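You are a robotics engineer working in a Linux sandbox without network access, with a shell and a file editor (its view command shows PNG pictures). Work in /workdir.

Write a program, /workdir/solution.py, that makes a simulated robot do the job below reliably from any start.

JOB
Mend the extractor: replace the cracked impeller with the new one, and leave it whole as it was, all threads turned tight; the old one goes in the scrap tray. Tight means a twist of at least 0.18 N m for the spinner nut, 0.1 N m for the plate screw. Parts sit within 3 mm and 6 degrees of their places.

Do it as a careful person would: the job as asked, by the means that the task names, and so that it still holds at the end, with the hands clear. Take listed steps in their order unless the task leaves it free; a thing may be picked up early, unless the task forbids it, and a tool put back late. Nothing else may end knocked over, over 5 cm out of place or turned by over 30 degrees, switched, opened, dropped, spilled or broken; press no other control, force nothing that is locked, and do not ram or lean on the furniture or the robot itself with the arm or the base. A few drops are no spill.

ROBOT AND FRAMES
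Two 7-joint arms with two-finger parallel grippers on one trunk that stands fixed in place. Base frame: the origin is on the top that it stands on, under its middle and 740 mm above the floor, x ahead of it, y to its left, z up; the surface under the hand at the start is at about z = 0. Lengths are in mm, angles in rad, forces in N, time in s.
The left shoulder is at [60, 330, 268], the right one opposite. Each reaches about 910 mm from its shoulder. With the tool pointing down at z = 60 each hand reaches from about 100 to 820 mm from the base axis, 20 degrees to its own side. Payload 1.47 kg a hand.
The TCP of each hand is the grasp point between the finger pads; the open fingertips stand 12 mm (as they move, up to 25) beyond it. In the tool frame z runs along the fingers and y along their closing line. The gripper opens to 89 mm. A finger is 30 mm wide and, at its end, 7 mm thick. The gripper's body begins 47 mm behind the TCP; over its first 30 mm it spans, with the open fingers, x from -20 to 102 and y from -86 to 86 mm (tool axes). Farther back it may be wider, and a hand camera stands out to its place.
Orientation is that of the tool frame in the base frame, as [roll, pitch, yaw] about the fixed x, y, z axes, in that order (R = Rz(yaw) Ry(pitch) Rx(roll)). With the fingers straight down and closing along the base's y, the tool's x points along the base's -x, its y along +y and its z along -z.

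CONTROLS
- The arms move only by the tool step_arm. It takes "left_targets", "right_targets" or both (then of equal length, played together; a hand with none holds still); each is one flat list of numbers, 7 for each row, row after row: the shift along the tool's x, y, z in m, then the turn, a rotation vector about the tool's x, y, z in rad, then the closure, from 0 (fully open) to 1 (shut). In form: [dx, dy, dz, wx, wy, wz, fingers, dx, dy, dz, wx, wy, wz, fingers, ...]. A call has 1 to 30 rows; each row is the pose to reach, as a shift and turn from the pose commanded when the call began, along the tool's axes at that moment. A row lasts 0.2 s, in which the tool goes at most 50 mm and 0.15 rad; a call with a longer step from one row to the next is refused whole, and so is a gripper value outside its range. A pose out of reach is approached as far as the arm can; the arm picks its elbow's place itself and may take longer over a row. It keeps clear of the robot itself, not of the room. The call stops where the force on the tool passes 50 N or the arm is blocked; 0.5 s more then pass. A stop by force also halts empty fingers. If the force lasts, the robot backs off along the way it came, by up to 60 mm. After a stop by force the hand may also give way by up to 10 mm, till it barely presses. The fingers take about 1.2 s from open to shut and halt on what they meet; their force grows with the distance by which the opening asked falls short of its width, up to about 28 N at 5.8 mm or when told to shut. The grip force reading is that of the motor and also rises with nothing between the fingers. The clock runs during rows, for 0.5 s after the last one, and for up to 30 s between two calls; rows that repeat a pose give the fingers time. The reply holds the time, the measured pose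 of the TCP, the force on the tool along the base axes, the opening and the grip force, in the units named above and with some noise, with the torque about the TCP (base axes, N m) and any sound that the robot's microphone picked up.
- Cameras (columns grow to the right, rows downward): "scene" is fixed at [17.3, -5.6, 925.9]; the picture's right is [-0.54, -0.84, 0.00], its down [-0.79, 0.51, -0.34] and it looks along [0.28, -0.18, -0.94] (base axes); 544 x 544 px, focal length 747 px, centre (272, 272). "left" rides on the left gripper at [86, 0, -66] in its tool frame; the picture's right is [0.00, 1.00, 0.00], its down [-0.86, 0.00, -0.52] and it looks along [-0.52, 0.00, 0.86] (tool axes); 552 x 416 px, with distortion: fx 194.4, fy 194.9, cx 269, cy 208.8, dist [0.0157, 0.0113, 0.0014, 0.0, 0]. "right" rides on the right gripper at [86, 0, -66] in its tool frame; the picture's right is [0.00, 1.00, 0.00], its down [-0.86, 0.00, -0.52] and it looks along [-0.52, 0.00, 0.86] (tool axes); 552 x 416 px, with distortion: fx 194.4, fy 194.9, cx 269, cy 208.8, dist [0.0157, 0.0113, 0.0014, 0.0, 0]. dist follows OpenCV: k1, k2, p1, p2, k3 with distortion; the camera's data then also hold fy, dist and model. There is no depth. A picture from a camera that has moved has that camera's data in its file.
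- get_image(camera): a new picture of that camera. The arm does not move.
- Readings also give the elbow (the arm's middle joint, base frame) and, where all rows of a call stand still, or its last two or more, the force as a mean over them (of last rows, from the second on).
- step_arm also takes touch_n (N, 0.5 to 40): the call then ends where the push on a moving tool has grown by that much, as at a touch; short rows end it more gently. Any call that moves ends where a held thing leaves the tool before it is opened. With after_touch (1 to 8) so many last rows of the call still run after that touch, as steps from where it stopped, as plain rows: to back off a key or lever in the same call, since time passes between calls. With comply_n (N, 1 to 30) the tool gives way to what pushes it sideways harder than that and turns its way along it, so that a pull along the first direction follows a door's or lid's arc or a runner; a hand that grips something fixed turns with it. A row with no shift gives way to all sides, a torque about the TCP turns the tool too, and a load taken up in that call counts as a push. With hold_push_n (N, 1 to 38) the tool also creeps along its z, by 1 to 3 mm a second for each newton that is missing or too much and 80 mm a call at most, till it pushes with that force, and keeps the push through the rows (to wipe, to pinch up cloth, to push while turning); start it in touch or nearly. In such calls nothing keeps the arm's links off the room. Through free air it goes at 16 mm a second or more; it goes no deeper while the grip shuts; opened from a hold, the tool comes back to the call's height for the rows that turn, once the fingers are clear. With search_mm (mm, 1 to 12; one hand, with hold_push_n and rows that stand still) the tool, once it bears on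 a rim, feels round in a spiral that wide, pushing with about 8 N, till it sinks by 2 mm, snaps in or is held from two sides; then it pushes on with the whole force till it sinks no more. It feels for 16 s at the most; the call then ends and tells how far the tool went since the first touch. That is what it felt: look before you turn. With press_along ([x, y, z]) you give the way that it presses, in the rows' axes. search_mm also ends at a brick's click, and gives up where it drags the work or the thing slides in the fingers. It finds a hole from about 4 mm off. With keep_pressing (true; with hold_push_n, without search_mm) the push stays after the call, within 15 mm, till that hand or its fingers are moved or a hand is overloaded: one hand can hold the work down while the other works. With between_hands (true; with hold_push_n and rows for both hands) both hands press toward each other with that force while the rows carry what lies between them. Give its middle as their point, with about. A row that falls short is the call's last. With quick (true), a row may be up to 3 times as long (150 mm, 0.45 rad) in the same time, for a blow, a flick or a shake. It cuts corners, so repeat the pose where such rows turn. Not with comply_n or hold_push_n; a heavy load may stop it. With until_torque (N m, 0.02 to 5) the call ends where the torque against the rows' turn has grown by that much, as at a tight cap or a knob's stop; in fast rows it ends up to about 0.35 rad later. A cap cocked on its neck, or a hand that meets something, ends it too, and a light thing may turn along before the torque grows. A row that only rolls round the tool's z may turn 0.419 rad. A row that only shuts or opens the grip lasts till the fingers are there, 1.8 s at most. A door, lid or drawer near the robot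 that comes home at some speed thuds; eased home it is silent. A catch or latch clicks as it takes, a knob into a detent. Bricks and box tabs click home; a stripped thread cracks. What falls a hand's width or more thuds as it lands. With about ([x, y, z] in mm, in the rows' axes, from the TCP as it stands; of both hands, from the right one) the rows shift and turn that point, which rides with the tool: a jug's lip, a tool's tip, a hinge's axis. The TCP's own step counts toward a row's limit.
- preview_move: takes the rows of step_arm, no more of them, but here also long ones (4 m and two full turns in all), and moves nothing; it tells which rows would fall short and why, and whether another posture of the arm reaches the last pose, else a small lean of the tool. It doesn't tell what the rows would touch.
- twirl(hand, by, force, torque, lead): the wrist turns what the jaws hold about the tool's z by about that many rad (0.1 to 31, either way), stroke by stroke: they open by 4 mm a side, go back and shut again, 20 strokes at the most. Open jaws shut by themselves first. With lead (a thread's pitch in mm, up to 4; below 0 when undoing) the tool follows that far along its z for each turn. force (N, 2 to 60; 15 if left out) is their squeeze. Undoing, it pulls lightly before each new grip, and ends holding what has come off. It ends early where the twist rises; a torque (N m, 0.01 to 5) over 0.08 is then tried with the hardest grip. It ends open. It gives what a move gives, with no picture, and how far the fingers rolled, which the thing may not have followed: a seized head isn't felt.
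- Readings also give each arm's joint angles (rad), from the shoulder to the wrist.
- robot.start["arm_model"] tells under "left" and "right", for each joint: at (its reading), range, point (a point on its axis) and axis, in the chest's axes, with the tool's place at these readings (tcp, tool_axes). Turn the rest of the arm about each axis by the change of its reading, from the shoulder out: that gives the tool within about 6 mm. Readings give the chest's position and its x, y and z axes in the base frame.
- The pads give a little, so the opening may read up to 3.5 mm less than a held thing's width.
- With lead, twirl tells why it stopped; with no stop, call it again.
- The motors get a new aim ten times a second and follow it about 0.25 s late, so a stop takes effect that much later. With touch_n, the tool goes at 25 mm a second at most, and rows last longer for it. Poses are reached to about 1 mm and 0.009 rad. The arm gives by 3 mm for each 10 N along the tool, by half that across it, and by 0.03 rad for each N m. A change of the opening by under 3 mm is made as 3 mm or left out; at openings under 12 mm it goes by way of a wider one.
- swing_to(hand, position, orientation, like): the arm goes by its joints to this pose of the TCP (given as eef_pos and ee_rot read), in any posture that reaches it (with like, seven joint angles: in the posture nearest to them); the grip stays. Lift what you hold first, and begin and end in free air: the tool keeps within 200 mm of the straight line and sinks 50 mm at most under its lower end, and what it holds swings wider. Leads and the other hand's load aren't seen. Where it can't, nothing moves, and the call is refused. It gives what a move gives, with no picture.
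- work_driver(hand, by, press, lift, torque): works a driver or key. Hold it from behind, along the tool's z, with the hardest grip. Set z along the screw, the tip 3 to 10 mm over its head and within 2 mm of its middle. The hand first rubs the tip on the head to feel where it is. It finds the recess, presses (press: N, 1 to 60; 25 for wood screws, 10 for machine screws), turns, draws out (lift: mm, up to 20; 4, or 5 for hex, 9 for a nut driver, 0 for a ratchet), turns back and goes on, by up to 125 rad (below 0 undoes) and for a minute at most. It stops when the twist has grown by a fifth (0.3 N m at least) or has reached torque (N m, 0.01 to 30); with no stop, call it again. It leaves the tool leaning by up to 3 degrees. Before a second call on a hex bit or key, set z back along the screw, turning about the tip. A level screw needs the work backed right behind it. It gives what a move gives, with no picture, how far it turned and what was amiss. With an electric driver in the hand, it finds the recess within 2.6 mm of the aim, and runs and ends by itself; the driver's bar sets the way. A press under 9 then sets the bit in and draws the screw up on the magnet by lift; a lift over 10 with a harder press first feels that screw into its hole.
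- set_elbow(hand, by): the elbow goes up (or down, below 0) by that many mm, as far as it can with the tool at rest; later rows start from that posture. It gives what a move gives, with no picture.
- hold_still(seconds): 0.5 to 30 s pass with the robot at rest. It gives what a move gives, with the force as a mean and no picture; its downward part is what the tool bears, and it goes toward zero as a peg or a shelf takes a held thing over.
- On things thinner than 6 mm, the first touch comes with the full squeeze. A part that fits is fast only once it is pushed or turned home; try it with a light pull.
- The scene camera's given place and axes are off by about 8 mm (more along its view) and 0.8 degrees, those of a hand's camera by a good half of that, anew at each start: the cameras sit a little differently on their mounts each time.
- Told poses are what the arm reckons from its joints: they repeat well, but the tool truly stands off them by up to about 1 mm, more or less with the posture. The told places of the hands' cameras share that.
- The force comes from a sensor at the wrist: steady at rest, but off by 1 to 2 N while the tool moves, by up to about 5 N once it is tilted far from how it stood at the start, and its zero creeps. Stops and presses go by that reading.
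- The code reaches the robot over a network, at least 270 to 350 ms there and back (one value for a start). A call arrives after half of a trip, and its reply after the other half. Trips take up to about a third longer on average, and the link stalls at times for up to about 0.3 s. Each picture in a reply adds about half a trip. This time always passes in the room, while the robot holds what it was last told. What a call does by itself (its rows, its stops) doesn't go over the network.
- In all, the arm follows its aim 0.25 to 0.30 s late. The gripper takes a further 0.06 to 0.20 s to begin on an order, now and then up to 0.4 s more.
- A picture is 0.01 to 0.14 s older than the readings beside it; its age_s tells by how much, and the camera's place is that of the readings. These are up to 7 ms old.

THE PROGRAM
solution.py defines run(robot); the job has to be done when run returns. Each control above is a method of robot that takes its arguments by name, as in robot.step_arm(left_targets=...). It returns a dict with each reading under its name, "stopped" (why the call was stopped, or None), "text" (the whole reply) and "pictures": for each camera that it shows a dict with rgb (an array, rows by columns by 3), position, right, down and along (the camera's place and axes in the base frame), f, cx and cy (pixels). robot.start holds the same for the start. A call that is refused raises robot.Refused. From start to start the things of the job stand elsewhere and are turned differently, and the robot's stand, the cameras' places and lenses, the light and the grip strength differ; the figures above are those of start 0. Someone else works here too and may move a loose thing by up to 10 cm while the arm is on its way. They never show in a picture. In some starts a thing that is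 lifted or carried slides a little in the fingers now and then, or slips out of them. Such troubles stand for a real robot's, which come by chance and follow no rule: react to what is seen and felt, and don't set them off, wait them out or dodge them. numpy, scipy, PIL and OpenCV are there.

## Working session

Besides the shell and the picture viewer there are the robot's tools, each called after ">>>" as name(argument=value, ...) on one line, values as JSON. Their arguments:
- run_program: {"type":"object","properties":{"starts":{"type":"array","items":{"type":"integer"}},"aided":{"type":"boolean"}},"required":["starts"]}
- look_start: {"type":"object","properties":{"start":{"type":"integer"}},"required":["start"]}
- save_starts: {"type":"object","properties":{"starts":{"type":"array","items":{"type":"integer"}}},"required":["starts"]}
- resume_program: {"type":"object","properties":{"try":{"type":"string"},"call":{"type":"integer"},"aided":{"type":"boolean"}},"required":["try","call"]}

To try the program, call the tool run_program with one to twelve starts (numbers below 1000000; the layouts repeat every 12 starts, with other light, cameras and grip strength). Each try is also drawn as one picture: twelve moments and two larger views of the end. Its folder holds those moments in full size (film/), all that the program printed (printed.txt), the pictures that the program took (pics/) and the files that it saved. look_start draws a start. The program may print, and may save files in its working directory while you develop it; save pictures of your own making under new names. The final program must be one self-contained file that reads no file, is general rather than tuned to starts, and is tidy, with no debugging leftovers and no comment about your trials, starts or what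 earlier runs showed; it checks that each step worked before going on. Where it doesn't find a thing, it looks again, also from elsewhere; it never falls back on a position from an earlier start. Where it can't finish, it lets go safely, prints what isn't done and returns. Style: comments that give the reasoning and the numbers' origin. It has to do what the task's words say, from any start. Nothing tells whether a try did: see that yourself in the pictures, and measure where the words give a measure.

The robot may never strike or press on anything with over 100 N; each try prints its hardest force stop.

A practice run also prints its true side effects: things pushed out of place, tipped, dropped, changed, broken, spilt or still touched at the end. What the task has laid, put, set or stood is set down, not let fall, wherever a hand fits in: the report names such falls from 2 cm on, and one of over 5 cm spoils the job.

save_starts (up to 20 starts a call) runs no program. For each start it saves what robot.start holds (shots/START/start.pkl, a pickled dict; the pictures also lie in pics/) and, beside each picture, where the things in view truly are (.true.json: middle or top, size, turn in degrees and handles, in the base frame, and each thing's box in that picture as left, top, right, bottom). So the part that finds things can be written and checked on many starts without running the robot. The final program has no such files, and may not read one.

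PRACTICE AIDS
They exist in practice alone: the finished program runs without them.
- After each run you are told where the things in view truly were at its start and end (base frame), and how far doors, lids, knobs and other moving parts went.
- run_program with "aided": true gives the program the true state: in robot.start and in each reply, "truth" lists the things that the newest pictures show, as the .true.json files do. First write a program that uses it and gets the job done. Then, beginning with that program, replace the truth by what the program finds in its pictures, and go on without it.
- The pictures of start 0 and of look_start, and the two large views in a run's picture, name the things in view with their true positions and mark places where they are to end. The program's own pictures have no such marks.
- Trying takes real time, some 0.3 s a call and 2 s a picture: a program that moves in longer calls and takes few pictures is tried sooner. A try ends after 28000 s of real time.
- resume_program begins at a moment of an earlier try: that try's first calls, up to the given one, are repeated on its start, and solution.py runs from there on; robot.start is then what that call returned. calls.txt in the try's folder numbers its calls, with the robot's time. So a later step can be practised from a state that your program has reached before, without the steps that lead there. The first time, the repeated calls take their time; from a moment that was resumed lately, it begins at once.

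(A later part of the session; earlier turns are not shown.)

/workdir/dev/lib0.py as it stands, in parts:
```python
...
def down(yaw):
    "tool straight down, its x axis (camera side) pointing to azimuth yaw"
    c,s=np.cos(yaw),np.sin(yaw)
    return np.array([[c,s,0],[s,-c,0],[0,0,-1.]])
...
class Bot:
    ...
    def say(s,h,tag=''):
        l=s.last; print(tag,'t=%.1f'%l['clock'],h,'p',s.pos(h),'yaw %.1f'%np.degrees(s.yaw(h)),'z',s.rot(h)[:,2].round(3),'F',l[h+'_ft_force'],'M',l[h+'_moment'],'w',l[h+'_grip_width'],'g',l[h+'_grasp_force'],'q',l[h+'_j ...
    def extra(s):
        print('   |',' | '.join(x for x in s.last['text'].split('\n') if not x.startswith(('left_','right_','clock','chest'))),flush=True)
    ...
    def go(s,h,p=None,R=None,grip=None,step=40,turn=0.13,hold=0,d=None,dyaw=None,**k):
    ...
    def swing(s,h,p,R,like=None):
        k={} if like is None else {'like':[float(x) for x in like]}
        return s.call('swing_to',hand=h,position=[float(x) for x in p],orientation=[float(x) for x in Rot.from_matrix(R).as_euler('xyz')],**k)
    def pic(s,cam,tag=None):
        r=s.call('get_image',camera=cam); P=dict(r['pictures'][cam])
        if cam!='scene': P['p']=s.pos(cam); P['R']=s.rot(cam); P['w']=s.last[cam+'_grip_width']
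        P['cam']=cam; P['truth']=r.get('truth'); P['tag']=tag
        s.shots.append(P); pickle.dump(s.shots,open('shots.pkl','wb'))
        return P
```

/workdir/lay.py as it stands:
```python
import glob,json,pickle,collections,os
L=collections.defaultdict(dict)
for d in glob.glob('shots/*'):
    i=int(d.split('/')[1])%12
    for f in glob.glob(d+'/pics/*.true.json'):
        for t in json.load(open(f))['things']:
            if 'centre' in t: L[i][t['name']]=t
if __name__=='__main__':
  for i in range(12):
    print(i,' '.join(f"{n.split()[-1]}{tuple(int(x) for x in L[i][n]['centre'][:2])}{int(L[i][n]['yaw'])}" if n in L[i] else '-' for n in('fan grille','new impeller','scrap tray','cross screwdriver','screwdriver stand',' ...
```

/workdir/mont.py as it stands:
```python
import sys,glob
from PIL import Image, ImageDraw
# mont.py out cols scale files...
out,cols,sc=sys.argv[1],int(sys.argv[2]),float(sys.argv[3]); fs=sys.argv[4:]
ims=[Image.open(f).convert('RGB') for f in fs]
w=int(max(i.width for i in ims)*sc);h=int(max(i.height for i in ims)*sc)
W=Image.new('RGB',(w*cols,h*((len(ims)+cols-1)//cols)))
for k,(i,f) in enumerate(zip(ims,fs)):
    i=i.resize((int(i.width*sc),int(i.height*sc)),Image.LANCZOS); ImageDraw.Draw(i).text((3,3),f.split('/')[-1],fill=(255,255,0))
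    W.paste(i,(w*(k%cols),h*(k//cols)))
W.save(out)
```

```bash
cd /workdir; python3 lay.py; python3 -c "
from PIL import Image
import json,glob
ims=[]
for f in sorted(glob.glob('shots/*/pics/000_*.true.json')):
    for t in json.load(open(f))['things']:
        if t['name']=='screwdriver stand':
            b=t['box'];cx,cy=(b[0]+b[2])/2,(b[1]+b[3])/2;r=max(b[2]-b[0],b[3]-b[1])*1.2
            ims.append(Image.open(f.replace('.true.json','.png')).crop((int(cx-r),int(cy-r*1.3),int(cx+r),int(cy+r*.7))).resize((330,330),Image.LANCZOS))
print(len(ims))
W=Image.new('RGB',(330*5,330*3))
for k,i in enumerate(ims[:15]):W.paste(i,(330*(k%5),330*(k//5)))
W.save('v1.png')
"
```

```text
0 grille(220, -173)-102 impeller(190, 25)-106 tray(234, -389)-109 - stand(53, -524)-121 leaflet(525, -156)-93
1 grille(167, -150)-29 impeller(182, 126)-155 tray(322, -402)-68 - stand(112, -503)-85 leaflet(492, -60)-77
2 grille(176, -100)-77 impeller(158, 90)-149 tray(313, -310)-108 screwdriver(114, -427)-94 stand(87, -457)-89 leaflet(460, 15)-94
3 grille(167, -139)-97 impeller(214, 71)61 tray(239, -436)-75 screwdriver(61, -460)-66 stand(51, -499)-61 leaflet(496, -272)-79
4 grille(255, -61)51 impeller(10, -165)-151 tray(126, 174)95 screwdriver(292, 350)117 stand(299, 389)122 -
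5 grille(214, -51)-110 impeller(121, 131)90 tray(241, -305)-89 screwdriver(196, -435)-89 stand(172, -467)-84 leaflet(483, -150)-94
6 grille(175, -45)-36 impeller(210, 236)-103 tray(270, -271)-83 screwdriver(198, -421)-98 stand(169, -449)-93 leaflet(495, -136)-89
7 grille(67, 160)-96 impeller(265, 260)-82 tray(276, -66)-104 screwdriver(58, -108)-57 - leaflet(486, 38)-94
8 grille(192, -135)-44 impeller(289, 82)147 tray(233, -438)-102 - - leaflet(504, -170)-93
9 grille(174, 113)-97 impeller(216, 406)-167 tray(246, -119)-90 screwdriver(133, -106)-97 stand(105, -134)-92 leaflet(472, 102)-99
10 grille(72, -155)-87 impeller(133, 2)165 tray(227, -358)-82 screwdriver(70, -464)-94 stand(43, -494)-90 leaflet(437, -250)-85
11 grille(214, -186)-87 impeller(176, 11)114 tray(271, -408)-91 screwdriver(121, -485)-87 stand(98, -518)-82 leaflet(497, -119)-84Traceback (most recent call last):
  File "<string>", line 8, in <module>
    b=t['box'];cx,cy=(b[0]+b[2])/2,(b[1]+b[3])/2;r=max(b[2]-b[0],b[3]-b[1])*1.2
      ~^^^^^^^
KeyError: 'box'
```

View /workdir/v1.png

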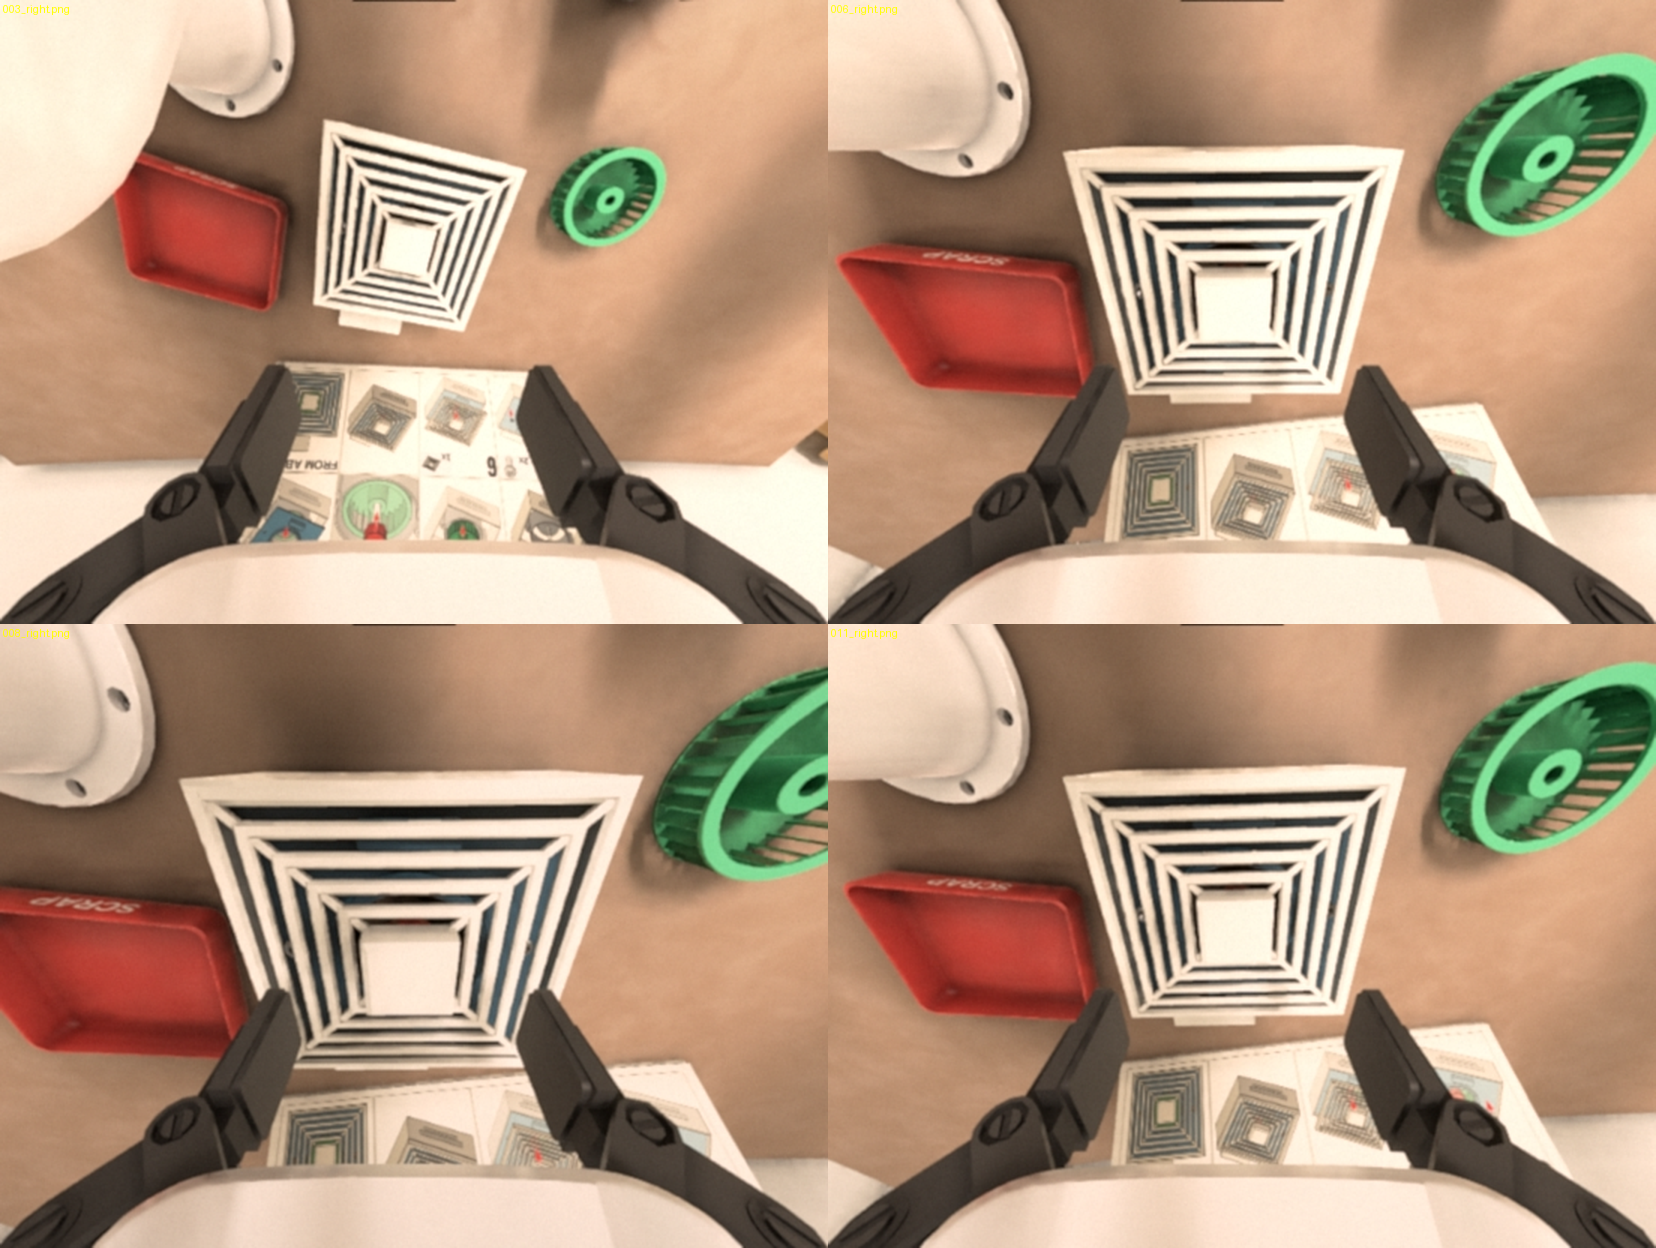

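```bash
cd /workdir; python3 -c "
from PIL import Image
import json,glob
ims=[]
for f in sorted(glob.glob('shots/*/pics/000_*.true.json')):
    for t in json.load(open(f))['things']:
        if t['name']=='screwdriver stand' and 'box' not in t: print(f,t)
        if t['name']=='screwdriver stand' and 'box' in t:
            b=t['box'];cx,cy=(b[0]+b[2])/2,(b[1]+b[3])/2;r=max(b[2]-b[0],b[3]-b[1])*1.2
            ims.append(Image.open(f.replace('.true.json','.png')).crop((int(cx-r),int(cy-r*1.3),int(cx+r),int(cy+r*.7))).resize((300,300),Image.LANCZOS))
print(len(ims))
W=Image.new('RGB',(300*5,300*3))
for k,i in enumerate(ims[:15]):W.paste(i,(300*(k%5),300*(k//5)))
W.save('v1.png')
" | tail -8
```

```text
shots/53/pics/000_left.true.json {'name': 'screwdriver stand', 'centre': [172.0, -467.0, 43.0], 'size': [110.0, 95.0, 85.0], 'yaw': -84.0, 'tilt': 0, 'foot_top_z': [0.0, 85.0]}
shots/53/pics/000_right.true.json {'name': 'screwdriver stand', 'centre': [172.0, -467.0, 43.0], 'size': [110.0, 95.0, 85.0], 'yaw': -84.0, 'tilt': 0, 'foot_top_z': [0.0, 85.0]}
shots/59/pics/000_left.true.json {'name': 'screwdriver stand', 'centre': [98.0, -518.0, 43.0], 'size': [110.0, 95.0, 85.0], 'yaw': -82.0, 'tilt': 0, 'foot_top_z': [0.0, 85.0]}
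shots/59/pics/000_right.true.json {'name': 'screwdriver stand', 'centre': [98.0, -518.0, 43.0], 'size': [110.0, 95.0, 85.0], 'yaw': -82.0, 'tilt': 0, 'foot_top_z': [0.0, 85.0]}
shots/6/pics/000_left.true.json {'name': 'screwdriver stand', 'centre': [170.0, -449.0, 43.0], 'size': [110.0, 95.0, 85.0], 'yaw': -93.0, 'tilt': 0, 'foot_top_z': [0.0, 85.0]}
shots/6/pics/000_scene.true.json {'name': 'screwdriver stand', 'centre': [170.0, -449.0, 43.0], 'size': [110.0, 95.0, 85.0], 'yaw': -93.0, 'tilt': 0, 'foot_top_z': [0.0, 85.0]}
shots/77777/pics/000_left.true.json {'name': 'screwdriver stand', 'centre': [172.0, -467.0, 43.0], 'size': [110.0, 95.0, 85.0], 'yaw': -84.0, 'tilt': 0, 'foot_top_z': [0.0, 85.0]}
33
```

View /workdir/v1.png

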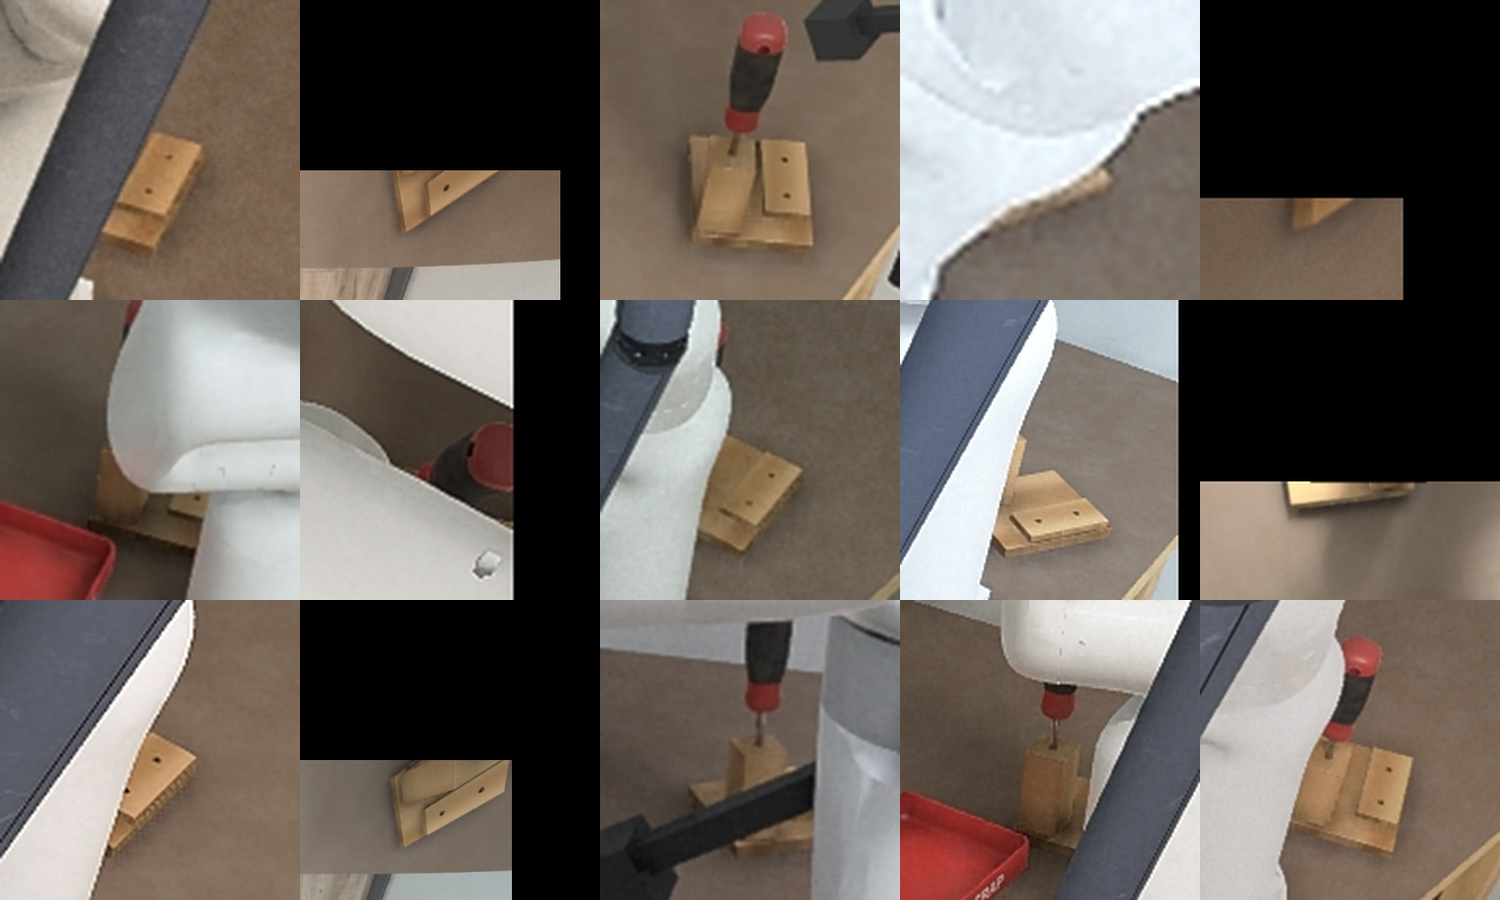

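```bash
cd /workdir; cat > dev/kin0.py <<'E'
class Kin:
    def __init__(s,start,h):
        m=start['arm_model'][h]; c=np.array(start['chest position'],float)
        s.at=np.array(m['at']); s.rng=np.array(m['range']); s.pt=np.array(m['point'])+c
        s.ax=np.array(m['axis']); s.ax/=np.linalg.norm(s.ax,axis=1)[:,None]
        s.tcp=np.array(m['tcp'])+c; s.R=Rot.from_matrix(np.array(m['tool_axes']).T).as_matrix()
        s.sg=s.ax[0,2]
    def fk(s,q):
        R=np.eye(3);t=np.zeros(3);P=[];A=[]
        Rs=Rot.from_rotvec(s.ax*(np.array(q)-s.at)[:,None]).as_matrix()
        for i in range(7):
            P.append(R@s.pt[i]+t);A.append(R@s.ax[i])
            t=t+R@(s.pt[i]-Rs[i]@s.pt[i]);R=R@Rs[i]
        return R@s.tcp+t,R@s.R,np.array(P),np.array(A)
    def ik(s,p,R,q0,pull=None):
        q=np.array(q0,float)
        for it in range(200):
            pp,RR,P,A=s.fk(q)
            e=np.r_[(p-pp)/300,Rot.from_matrix(R@RR.T).as_rotvec()]
            J=np.r_[np.cross(A,pp-P).T/300,A.T]
            if pull is not None:
                e=np.r_[e,pull[1]-q[pull[0]]];J=np.r_[J,np.eye(7)[pull[0]][None]]
            if np.abs(e).max()<1e-4: return q
            d=J.T@np.linalg.solve(J@J.T+1e-4*np.eye(len(e)),e)
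            q+=d*min(1,0.3/np.abs(d).max())
        return None
    def planar(s,p,yaw,j3=0.):
        az=np.arctan2(p[1]-s.pt[0,1],p[0]-s.pt[0,0])
        q=s.ik(np.array(p,float),down(yaw),[az*s.sg,-0.5,0,2.2,0,1.3,s.sg*((az-yaw+np.pi)%(2*np.pi)-np.pi)],(2,j3))
        if q is not None: q[6]=(q[6]+np.pi)%(2*np.pi)-np.pi
        return q
E
python3 - <<'E'
exec(open('/workdir/dev/lib0.py').read());exec(open('/workdir/dev/kin0.py').read())
st=pickle.load(open('/workdir/shots/0/start.pkl','rb'))
for h in('left','right'):
    k=Kin(st,h); p,R,P,A=k.fk(np.zeros(7)); print(h,p,'\n',R,'\n',np.c_[P,A])
k=Kin(st,'right')
print(k.fk([-0.696, -1.555, 0.681, 2.55, 0.764, 2.0, 2.841])[0])
for r in (111,130,160,200,250,350):
  for z in (60,190,280,350):
    q=k.planar([60+r,-330,z],0.); print(r,z,q, None if q is None else k.fk(q)[2][[2,3,5]][:,[0,2]].ravel())
E
```

```text
left [ -41.09  330.   1150.25] 
 [[-1.  0. -0.]
 [-0. -1. -0.]
 [-0. -0.  1.]] 
 [[  60.    330.1   267.9     0.      0.     -1.  ]
 [  60.    330.1   267.9    -0.      1.      0.  ]
 [  60.04  330.1   560.91    0.     -0.     -1.  ]
 [ 112.5   330.13  560.95   -0.      1.      0.  ]
 [  34.95  330.12  903.4     0.     -0.     -1.  ]
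 [  34.95  330.12  903.4    -0.      1.     -0.  ]
 [ -41.11  330.04 1000.45    0.      0.     -1.  ]]
right [ -40.95 -329.9  1150.19] 
 [[-1. -0. -0.]
 [ 0. -1.  0.]
 [-0.  0.  1.]] 
 [[  60.   -329.9   267.9     0.      0.      1.  ]
 [  60.   -329.9   267.9     0.      1.      0.  ]
 [  60.01 -329.86  560.97   -0.      0.      1.  ]
 [ 112.49 -329.92  560.92    0.      1.     -0.  ]
 [  34.99 -329.92  903.43    0.      0.      1.  ]
 [  34.99 -329.92  903.43    0.      1.     -0.  ]
 [ -40.95 -329.9  1000.39   -0.      0.      1.  ]]
[ 220.74 -173.62  261.49]
111 60 None None
111 190 [-0.   -1.59  0.    3.03  0.    1.7  -0.  ] [-233.01  261.86 -234.05  314.33   95.08  436.76]
111 280 [-0.   -1.4   0.    2.73  0.    1.81 -0.  ] [-228.6   318.89 -219.43  370.56   95.08  526.76]
111 350 [-0.   -1.25  0.    2.48  0.    1.91 -0.  ] [-218.36  359.57 -201.91  409.41   95.11  596.75]
130 60 [-0.   -1.67  0.    3.42  0.    1.39 -0.  ] [-231.66  239.22 -236.76  291.45  114.07  306.76]
130 190 [-0.   -1.47  0.    3.01  0.    1.6  -0.  ] [-231.55  297.7  -226.17  349.9   114.08  436.76]
130 280 [-0.   -1.32  0.    2.72  0.    1.74 -0.  ] [-223.63  341.68 -210.38  392.45  114.08  526.77]
130 350 [-0.   -1.19  0.    2.47  0.    1.86 -0.  ] [-212.06  376.86 -192.51  425.56  114.09  596.76]
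160 60 [-0.   -1.1   0.    3.31  0.    0.94 -0.  ] [-201.65  399.91 -177.98  446.75  144.08  306.76]
160 190 [-0.   -1.28  0.    2.97  0.    1.45 -0.  ] [-220.61  352.46 -205.42  402.69  144.08  436.76]
160 280 [-0.   -1.19  0.    2.69  0.    1.64 -0.  ] [-211.91  377.24 -192.29  425.92  144.08  526.76]
160 350 [-0.   -1.09  0.    2.45  0.    1.78 -0.  ] [-199.55  403.99 -175.15  450.45  144.08  596.76]
200 60 [-0.   -0.71 -0.    3.17 -0.    0.68 -0.  ] [-131.62  489.65  -91.88  523.93  184.08  306.76]
200 190 [-0.   -1.04  0.    2.9   0.    1.28 -0.  ] [-192.81  416.15 -166.22  461.4   184.08  436.76]
200 280 [-0.   -1.02  0.    2.64  0.    1.52 -0.  ] [-189.44  421.75 -161.85  466.39  184.08  526.76]
200 350 [-0.   -0.95  0.    2.41  0.    1.68 -0.  ] [-178.17  438.67 -147.56  481.3   184.08  596.76]
250 60 [-0.   -0.42 -0.    3.01 -0.    0.56 -0.  ] [-60.59 535.01 -12.75 556.56 234.07 306.77]
250 190 [-0.   -0.78  0.    2.79  0.    1.13 -0.  ] [-146.    476.35 -108.65  513.21  234.09  436.75]
250 280 [-0.   -0.81  0.    2.55  0.    1.4  -0.  ] [-152.69  469.52 -116.56  507.58  234.08  526.76]
250 350 [-0.   -0.77  0.    2.33  0.    1.59 -0.  ] [-144.8   477.54 -107.23  514.18  234.08  596.76]
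350 60 [-0.   -0.06  0.    2.67  0.    0.53 -0.  ] [ 42.19 560.43  94.57 563.57 334.08 306.77]
350 190 [-0.   -0.36 -0.    2.52  0.    0.99 -0.  ] [-43.64 542.03   5.47 560.55 334.08 436.75]
350 280 [-0.   -0.44  0.    2.31  0.    1.27 -0.  ] [-63.49 533.68 -15.88 555.76 334.08 526.77]
350 350 [-0.   -0.43 -0.    2.11  0.    1.46 -0.  ] [-62.42 534.18 -14.72 556.06 334.08 596.76]
```

```bash
cd /workdir; cat > dev/e2.py <<'E'
def run(robot):
    b=Bot(robot); K={h:Kin(robot.start,h) for h in('left','right')}
    def sw(h,p,yaw,j3=0.):
        q=K[h].planar(p,yaw,j3); print('want',q)
        try: b.swing(h,p,down(yaw),q)
        except robot.Refused as e: print('REFUSED',e); return False
        b.say(h); b.extra(); return True
    h='left'
    c=np.array([175,-45,0.]); Y=np.radians(-36)
    sw(h,c+[60,60,330],Y); b.pic(h)
    for z in (220,150):
      for k in (0,1,2,3):
        y=Y+np.radians([-90,0,90,-150][k])
        b.go(h,c+[0,0,z],down(Y)); 
        b.go(h,c+[0,0,z],down(y)); b.say(h); b.extra(); b.pic(h)
    b.go(h,c+[0,0,150],down(Y))
    b.go(h,c+[0,0,110],down(Y)); b.say(h); b.pic(h)
    b.go(h,c+[70,-50,110],down(Y)); b.say(h); b.pic(h)
    h='right'
    d=np.array([199,-417,0.])
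    az=np.arctan2(d[1]+330,d[0]-60)
    sw(h,d+[60,-40,330],az); b.pic(h)
    sw(h,d+[0,0,300],az); b.pic(h)
    b.go(h,d+[0,0,250],down(az)); b.say(h); b.pic(h)
    b.go(h,d+[0,0,250],down(az-1.2)); b.say(h); b.extra(); b.pic(h)
    b.go(h,d+[0,0,250],down(az+1.2)); b.say(h); b.extra(); b.pic(h)
    b.go(h,d+[0,0,250],down(az)); b.say(h)
    b.pic('scene')
E
cat dev/lib0.py dev/kin0.py dev/e2.py > solution.py
```

```text
(no output)
```

>>> run_program(starts=[6], aided=true)

```text
start 6: the program ran to its end; ended at 84 s after 43 calls; force stops 0; side effects: none; picture: runs/006_start6/film.png
truly, at the start (base frame, mm): fan housing middle [185.0, -31.0, 31.0], turned -36.0 degrees; new impeller middle [210.0, 236.0, 17.0], turned -102.0 degrees; inlet plate middle [175.0, -45.0, 59.0], turned -36.0 degrees; plate screw middle [225.0, -81.0, 51.0], turned -36.0 degrees; fan grille middle [175.0, -45.0, 73.0], turned -36.0 degrees; cracked impeller middle [175.0, -45.0, 29.0], turned -36.0 degrees; scrap tray top [270.0, -271.0, 4.0], turned -83.0 degrees; cross screwdriver middle [198.0, -421.0, 114.0], turned -98.0 degrees; fan leaflet middle [495.0, -136.0, 133.0], turned -89.0 degrees; scrap tray middle [270.0, -271.0, 15.0], turned -83.0 degrees; screwdriver stand middle [170.0, -449.0, 43.0], turned -93.0 degrees
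truly, at the end (base frame, mm): fan housing middle [185.0, -31.0, 31.0], turned -36.0 degrees; new impeller middle [210.0, 236.0, 17.0], turned -102.0 degrees; inlet plate middle [175.0, -45.0, 59.0], turned -36.0 degrees; spinner nut middle [175.0, -45.0, 52.0], turned -36.0 degrees; fan grille middle [175.0, -45.0, 73.0], turned -36.0 degrees; cracked impeller middle [175.0, -45.0, 29.0], turned -36.0 degrees; scrap tray top [270.0, -271.0, 4.0], turned -83.0 degrees; cross screwdriver middle [198.0, -421.0, 114.0], turned -98.0 degrees; scrap tray middle [270.0, -271.0, 15.0], turned -83.0 degrees; screwdriver stand middle [170.0, -449.0, 43.0], turned -93.0 degrees; fan leaflet middle [495.0, -136.0, 133.0], turned -89.0 degrees
nts allow a turn about the tool's z of: [2.094, -4.014]
 t=41.7 left p [174.5 -44.9 150.2] yaw -36.2 z [-0. -0. -1.] F [0.3, 0.3, -0.2] M [-0.04, 0.05, 0.0] w 88.8 g 0.1 q [1.098, -0.154, 0.173, 2.445, 0.038, 0.846, 0.613] stop None
   | left joints allow a turn about the tool's z of: [3.665, -2.443]
 t=46.6 left p [175.2 -44.5 149.5] yaw 53.9 z [ 0. -0. -1.] F [0.3, 0.3, 0.1] M [-0.05, 0.05, 0.0] w 88.8 g 0.1 q [0.937, -0.162, 0.332, 2.449, 0.068, 0.843, 2.161] stop None
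   | left joints allow a turn about the tool's z of: [5.236, -0.873]
 t=55.4 left p [174.9 -44.9 150.5] yaw 174.1 z [ 0. -0. -1.] F [0.1, 0.1, 0.4] M [-0.02, 0.02, -0.01] w 88.8 g 0.1 q [1.255, -0.152, 0.019, 2.447, 0.002, 0.845, -1.972] stop None
   | left joints allow a turn about the tool's z of: [1.047, -5.061]
 t=61.8 left p [174.5 -44.6 110.2] yaw -36.1 z [ 0.   -0.01 -1.  ] F [0.2, 0.6, 0.1] M [-0.07, 0.03, -0.01] w 88.8 g 0.2 q [1.072, -0.073, 0.202, 2.498, 0.024, 0.71, 0.625] stop None
 t=63.7 left p [246.1 -95.  109.7] yaw -36.1 z [ 0.  0. -1.] F [-0.1, 0.4, -0.2] M [-0.07, -0.01, 0.0] w 88.8 g 0.2 q [1.007, 0.15, 0.155, 2.229, -0.04, 0.768, 0.559] stop None
want [-0.57 -0.84 -0.    2.42 -0.    1.56 -0.01]
 t=68.1 right p [ 259.6 -456.9  330.2] yaw -32.1 z [ 0. -0. -1.] F [0.1, 0.1, 0.1] M [-0.01, 0.01, 0.01] w 88.8 g 0.0 q [-0.55, -0.841, -0.009, 2.421, -0.009, 1.559, 0.003] stop None
   | 
want [-0.56 -1.15 -0.    2.62 -0.    1.67  0.  ]
 t=69.9 right p [ 198.6 -416.3  299.5] yaw -32.1 z [ 0. -0. -1.] F [0.1, 0.0, 0.2] M [0.02, 0.01, -0.01] w 88.8 g 0.0 q [-0.545, -1.155, -0.005, 2.625, -0.007, 1.667, 0.012] stop None
   | 
 t=71.5 right p [ 199.4 -417.5  250.5] yaw -32.1 z [-0.  0. -1.] F [0.1, 0.2, 0.2] M [-0.02, 0.01, 0.0] w 88.8 g 0.1 q [-0.543, -1.201, -0.01, 2.78, -0.01, 1.564, 0.014] stop None
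 t=74.8 right p [ 199.3 -417.2  250. ] yaw -101.0 z [-0.  0. -1.] F [0.2, -0.2, 0.2] M [0.03, 0.02, -0.02] w 88.8 g 0.1 q [-0.953, -1.243, 0.23, 2.773, 0.218, 1.604, 0.892] stop None
   | right joints allow a turn about the tool's z of: [1.745, -5.934]
 t=79.8 right p [ 198.6 -417.3  250. ] yaw 37.0 z [ 0.  0. -1.] F [0.1, 0.0, 0.2] M [0.01, 0.02, 0.0] w 88.8 g 0.1 q [-0.122, -1.26, -0.258, 2.773, -0.243, 1.614, -0.86] stop None
   | right joints allow a turn about the tool's z of: [3.316, -3.491]
 t=83.1 right p [ 199.1 -416.8  250.3] yaw -32.1 z [-0. -0. -1.] F [0.0, -0.3, 0.4] M [0.05, -0.01, -0.01] w 88.8 g 0.1 q [-0.529, -1.206, -0.014, 2.782, -0.016, 1.566, 0.026] stop None
```

```bash
cd /workdir; head -12 runs/006_start6/printed.txt | cut -c1-250; python3 mont.py v1.png 3 1 $(ls runs/006_start6/pics/*left.png | sed -n '2p;7,12p') $(ls runs/006_start6/pics/*right.png | sed -n '2,6p')
```

```text
want [ 1.06 -0.4   0.    2.14  0.    1.4   0.43]
 t=4.1 left p [235.   15.3 329.9] yaw -36.1 z [ 0.  0. -1.] F [0.2, 0.0, -0.2] M [0.0, 0.04, 0.0] w 88.8 g 0.1 q [1.025, -0.403, 0.031, 2.143, 0.012, 1.401, 0.422] stop None
   | 
 t=9.5 left p [175.8 -44.9 220. ] yaw -125.7 z [ 0. -0. -1.] F [0.0, 0.1, 0.1] M [-0.01, 0.0, -0.01] w 88.8 g 0.0 q [1.215, -0.25, 0.052, 2.327, 0.016, 1.063, -0.935] stop None
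   | left joints allow a turn about the tool's z of: [2.269, -4.712]
 t=14.3 left p [175.  -44.7 220.7] yaw -36.1 z [-0. -0. -1.] F [0.0, 0.1, -0.1] M [-0.01, 0.01, -0.01] w 88.8 g 0.0 q [1.056, -0.253, 0.204, 2.321, 0.058, 1.07, 0.595] stop None
   | left joints allow a turn about the tool's z of: [3.84, -3.142]
 t=19.2 left p [174.4 -45.2 219.9] yaw 54.0 z [ 0. -0. -1.] F [0.0, 0.0, 0.0] M [0.01, 0.01, -0.01] w 88.8 g 0.0 q [0.895, -0.265, 0.354, 2.323, 0.103, 1.07, 2.131] stop None
   | left joints allow a turn about the tool's z of: [5.411, -1.571]
 t=28.0 left p [174.9 -44.7 220. ] yaw 173.8 z [-0. -0. -1.] F [-0.1, 0.3, 0.0] M [-0.04, -0.01, -0.01] w 88.8 g 0.0 q [1.337, -0.251, -0.059, 2.327, -0.014, 1.065, -1.965] stop None
   | left joints allow a turn about the tool's z of: [1.222, -5.76]
 t=36.9 left p [175.4 -45.  150.2] yaw -125.7 z [ 0.01  0.   -1.  ] F [0.2, 0.1, 0.1] M [-0.02, 0.04, 0.0] w 88.8 g 0.0 q [1.255, -0.15, 0.019, 2.445, -0.002, 0.846, -0.918] stop None
```

View /workdir/v1.png

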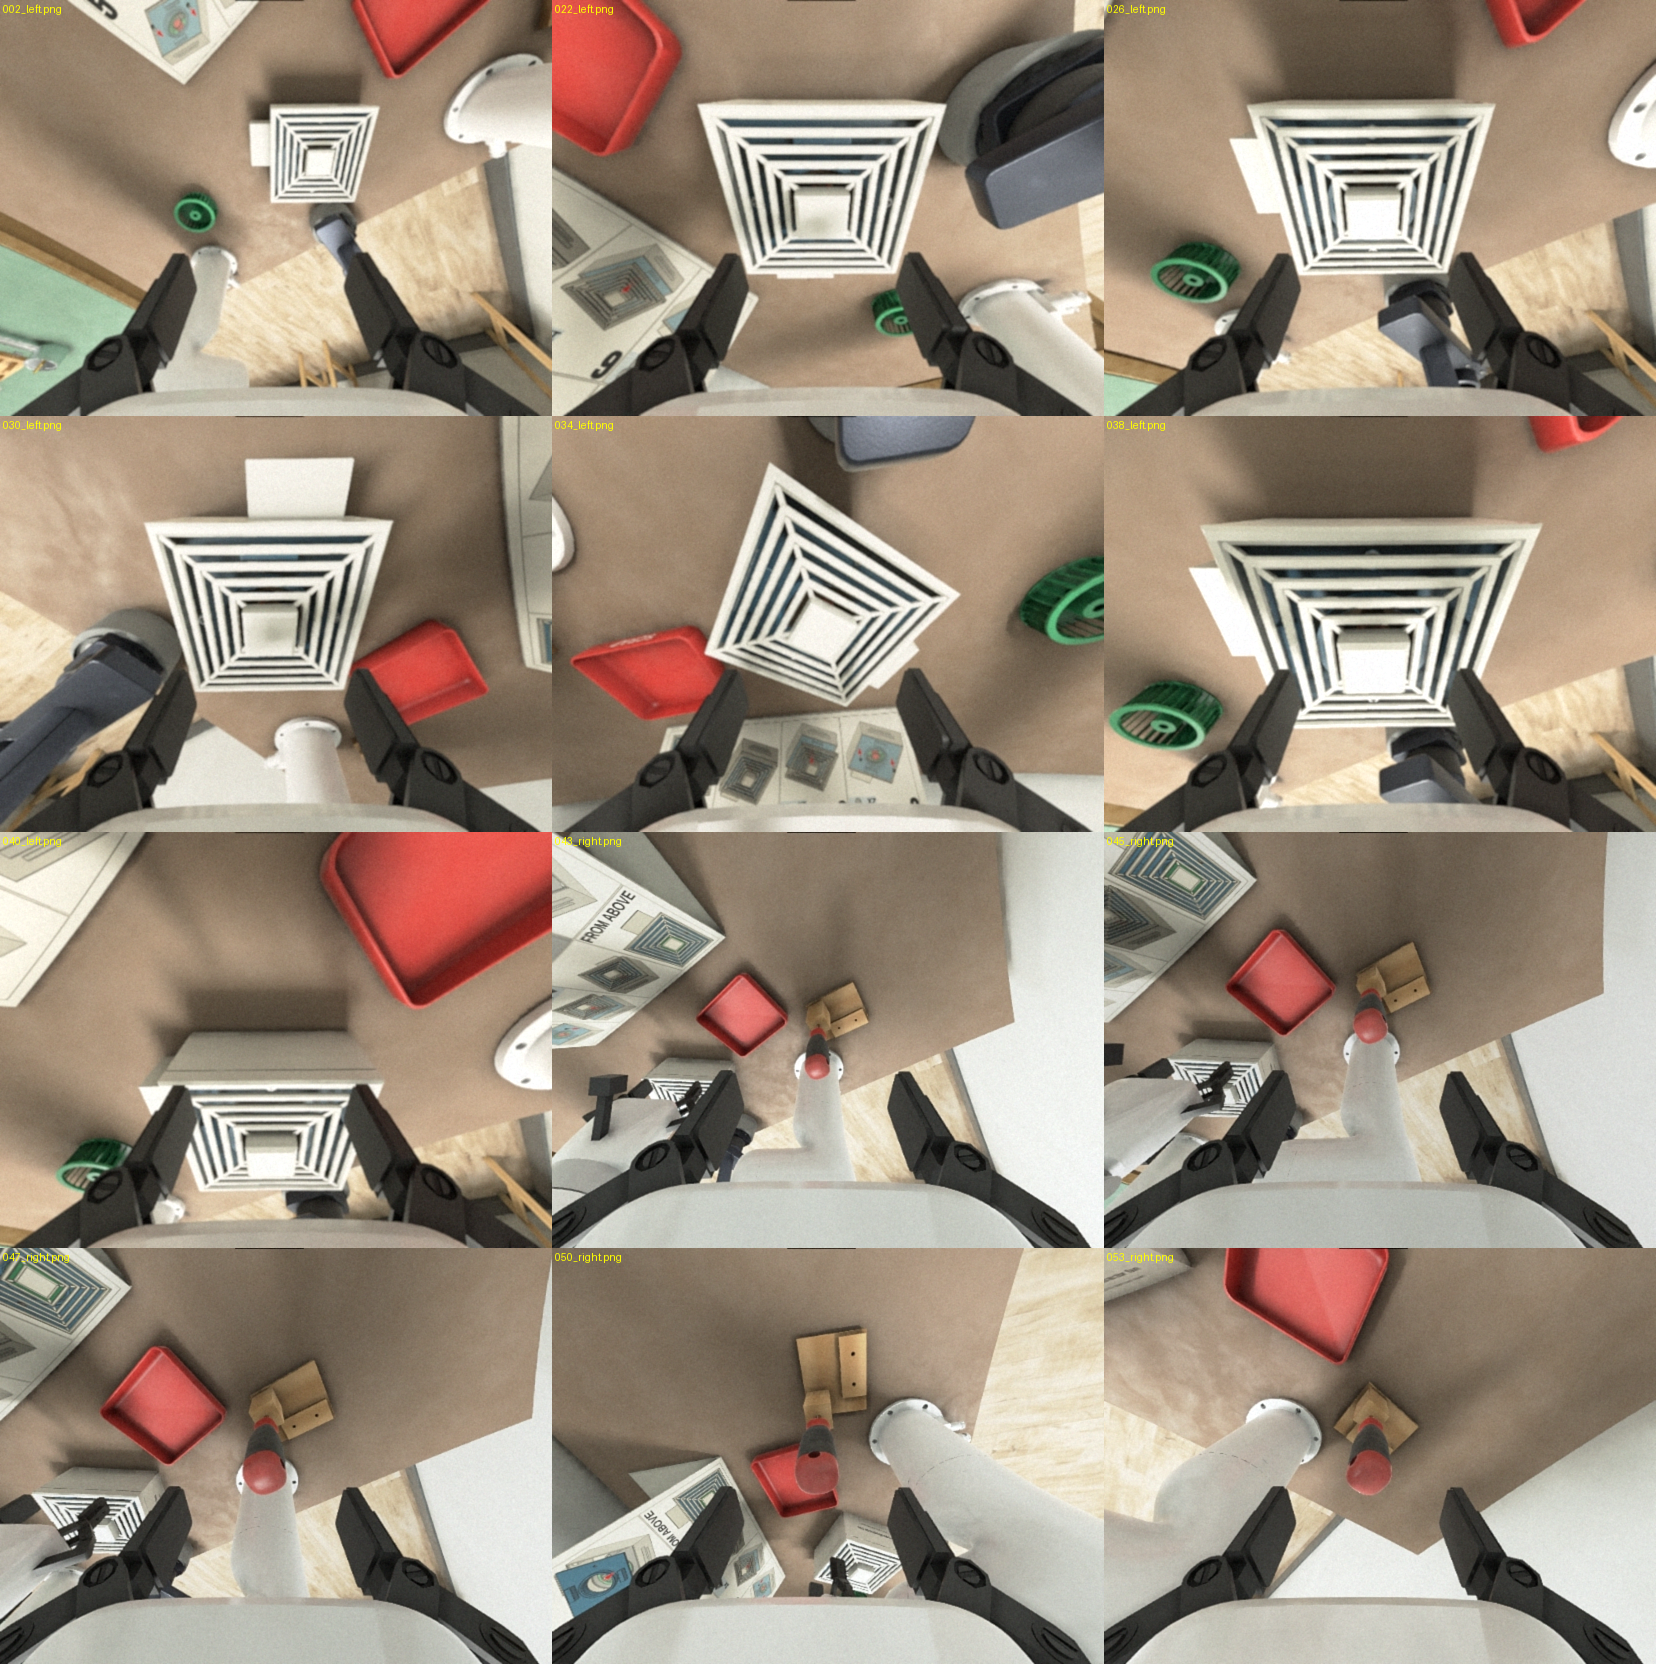

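```bash
cd /workdir; cat > dev/cam0.py <<'E'
from scipy.ndimage import map_coordinates, gaussian_filter
from scipy.optimize import least_squares
def cam_pose(P,m=None):
    C=np.array([P['right'],P['down'],P['along']],float).T; o=np.array(P['position'],float)
    if m is not None:
        o=o+C@m[:3]; C=C@Rot.from_rotvec(m[3:]).as_matrix()
    return o,C
def proj(P,X,m=None):
    o,C=cam_pose(P,m); c=(np.asarray(X,float)-o)@C
    x=c[...,0]/c[...,2];y=c[...,1]/c[...,2]
    k=P.get('dist',np.zeros(5)); r2=x*x+y*y; g=1+k[0]*r2+k[1]*r2**2+k[4]*r2**3
    xd=x*g+2*k[2]*x*y+k[3]*(r2+2*x*x); yd=y*g+k[2]*(r2+2*y*y)+2*k[3]*x*y
    return np.stack([P['f']*xd+P['cx'],P.get('fy',P['f'])*yd+P['cy']],-1)
def ray(P,uv,m=None):
    o,C=cam_pose(P,m); Km=np.array([[P['f'],0,P['cx']],[0,P.get('fy',P['f']),P['cy']],[0,0,1]])
    xy=cv2.undistortPoints(np.array(uv,float).reshape(-1,1,2),Km,np.array(P.get('dist',np.zeros(5)),float)).reshape(-1,2)
    d=np.c_[xy,np.ones(len(xy))]@C.T
    return o,d/np.linalg.norm(d,axis=1)[:,None]
def onz(P,uv,z,m=None):
    o,d=ray(P,uv,m); return o+d*((z-o[2])/d[:,2])[:,None]
def ortho(P,c,yaw,z,half,res,m=None):
    g=np.arange(-half,half+1e-6,res); a,bb=np.meshgrid(g,-g)
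    X=np.stack([c[0]+a*np.cos(yaw)-bb*np.sin(yaw),c[1]+a*np.sin(yaw)+bb*np.cos(yaw),np.full_like(a,z)],-1)
    uv=proj(P,X,m).astype(np.float32)
    return cv2.remap(np.ascontiguousarray(P['rgb']),uv[...,0],uv[...,1],cv2.INTER_CUBIC)
def save(fn,ims,cols):
    h=max(i.shape[0] for i in ims);w=max(i.shape[1] for i in ims)
    W=np.zeros((h*((len(ims)+cols-1)//cols),w*cols,3),np.uint8)
    for k,i in enumerate(ims): W[h*(k//cols):h*(k//cols)+i.shape[0],w*(k%cols):w*(k%cols)+i.shape[1]]=i
    cv2.imwrite(fn,W[...,::-1])
E
cat > dev/all0.py <<'E'
for f in('lib0','kin0','cam0'): exec(open(f'/workdir/dev/{f}.py').read())
def load(run):
    import glob
    return pickle.load(open(glob.glob(f'/workdir/runs/{run:03d}_*/shots.pkl')[0],'rb'))
E
python3 - <<'E'
exec(open('/workdir/dev/all0.py').read())
S=load(6)
for P in S[:11]:
    o,C=cam_pose(P); print(P['R'].T@(o-P['p']), (P['R'].T@C).T.ravel().round(4).tolist(),P['age_s'])
save('/workdir/v1.png',[ortho(S[i],(175,-45),np.radians(-36),70,100,0.25) for i in (5,7,6,9)],2)
E
```

```text
[ 87.45   0.06 -66.6 ] [0.0002, 1.0, 0.0001, -0.8562, 0.0002, -0.5168, -0.5168, -0.0, 0.8561] 0.05
[ 86.55  -1.01 -66.63] [0.0025, 1.0, -0.0003, -0.8556, 0.002, -0.5175, -0.5176, 0.0016, 0.8557] 0.02
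[ 87.53   0.08 -66.5 ] [0.0002, 1.0001, 0.0017, -0.8557, 0.0011, -0.5174, -0.5175, -0.0013, 0.8557] 0.039
[ 86.54   0.61 -66.6 ] [0.0013, 1.0, 0.0001, -0.856, 0.0011, -0.5171, -0.5171, 0.0005, 0.856] 0.038
[ 85.51  -0.49 -66.83] [0.0032, 1.0, -0.0007, -0.8557, 0.0024, -0.5175, -0.5174, 0.0022, 0.8557] 0.048
[ 86.14  -0.65 -66.44] [-0.0015, 1.0, 0.0005, -0.8562, -0.0011, -0.5167, -0.5166, -0.0012, 0.8563] 0.028
[ 87.53   0.06 -66.6 ] [-0.0008, 0.9999, -0.0006, -0.8559, -0.0011, -0.5171, -0.517, 0.0, 0.856] 0.031
[ 86.19   0.68 -66.77] [-0.0018, 1.0, -0.0001, -0.8566, -0.0015, -0.5161, -0.516, -0.0008, 0.8565] 0.033
[ 85.44   0.07 -66.27] [-0.0007, 0.9999, -0.0006, -0.8555, -0.0009, -0.5178, -0.5179, 0.0001, 0.8554] 0.026
[ 86.91   0.01 -67.04] [-0.0011, 1.0001, -0.0012, -0.8574, -0.0014, -0.5148, -0.5147, 0.0004, 0.8574] 0.027
[ 86.6    0.23 -67.2 ] [-0.0006, 0.9999, 0.0004, -0.8578, -0.0003, -0.514, -0.5141, -0.0007, 0.8577] 0.035
```

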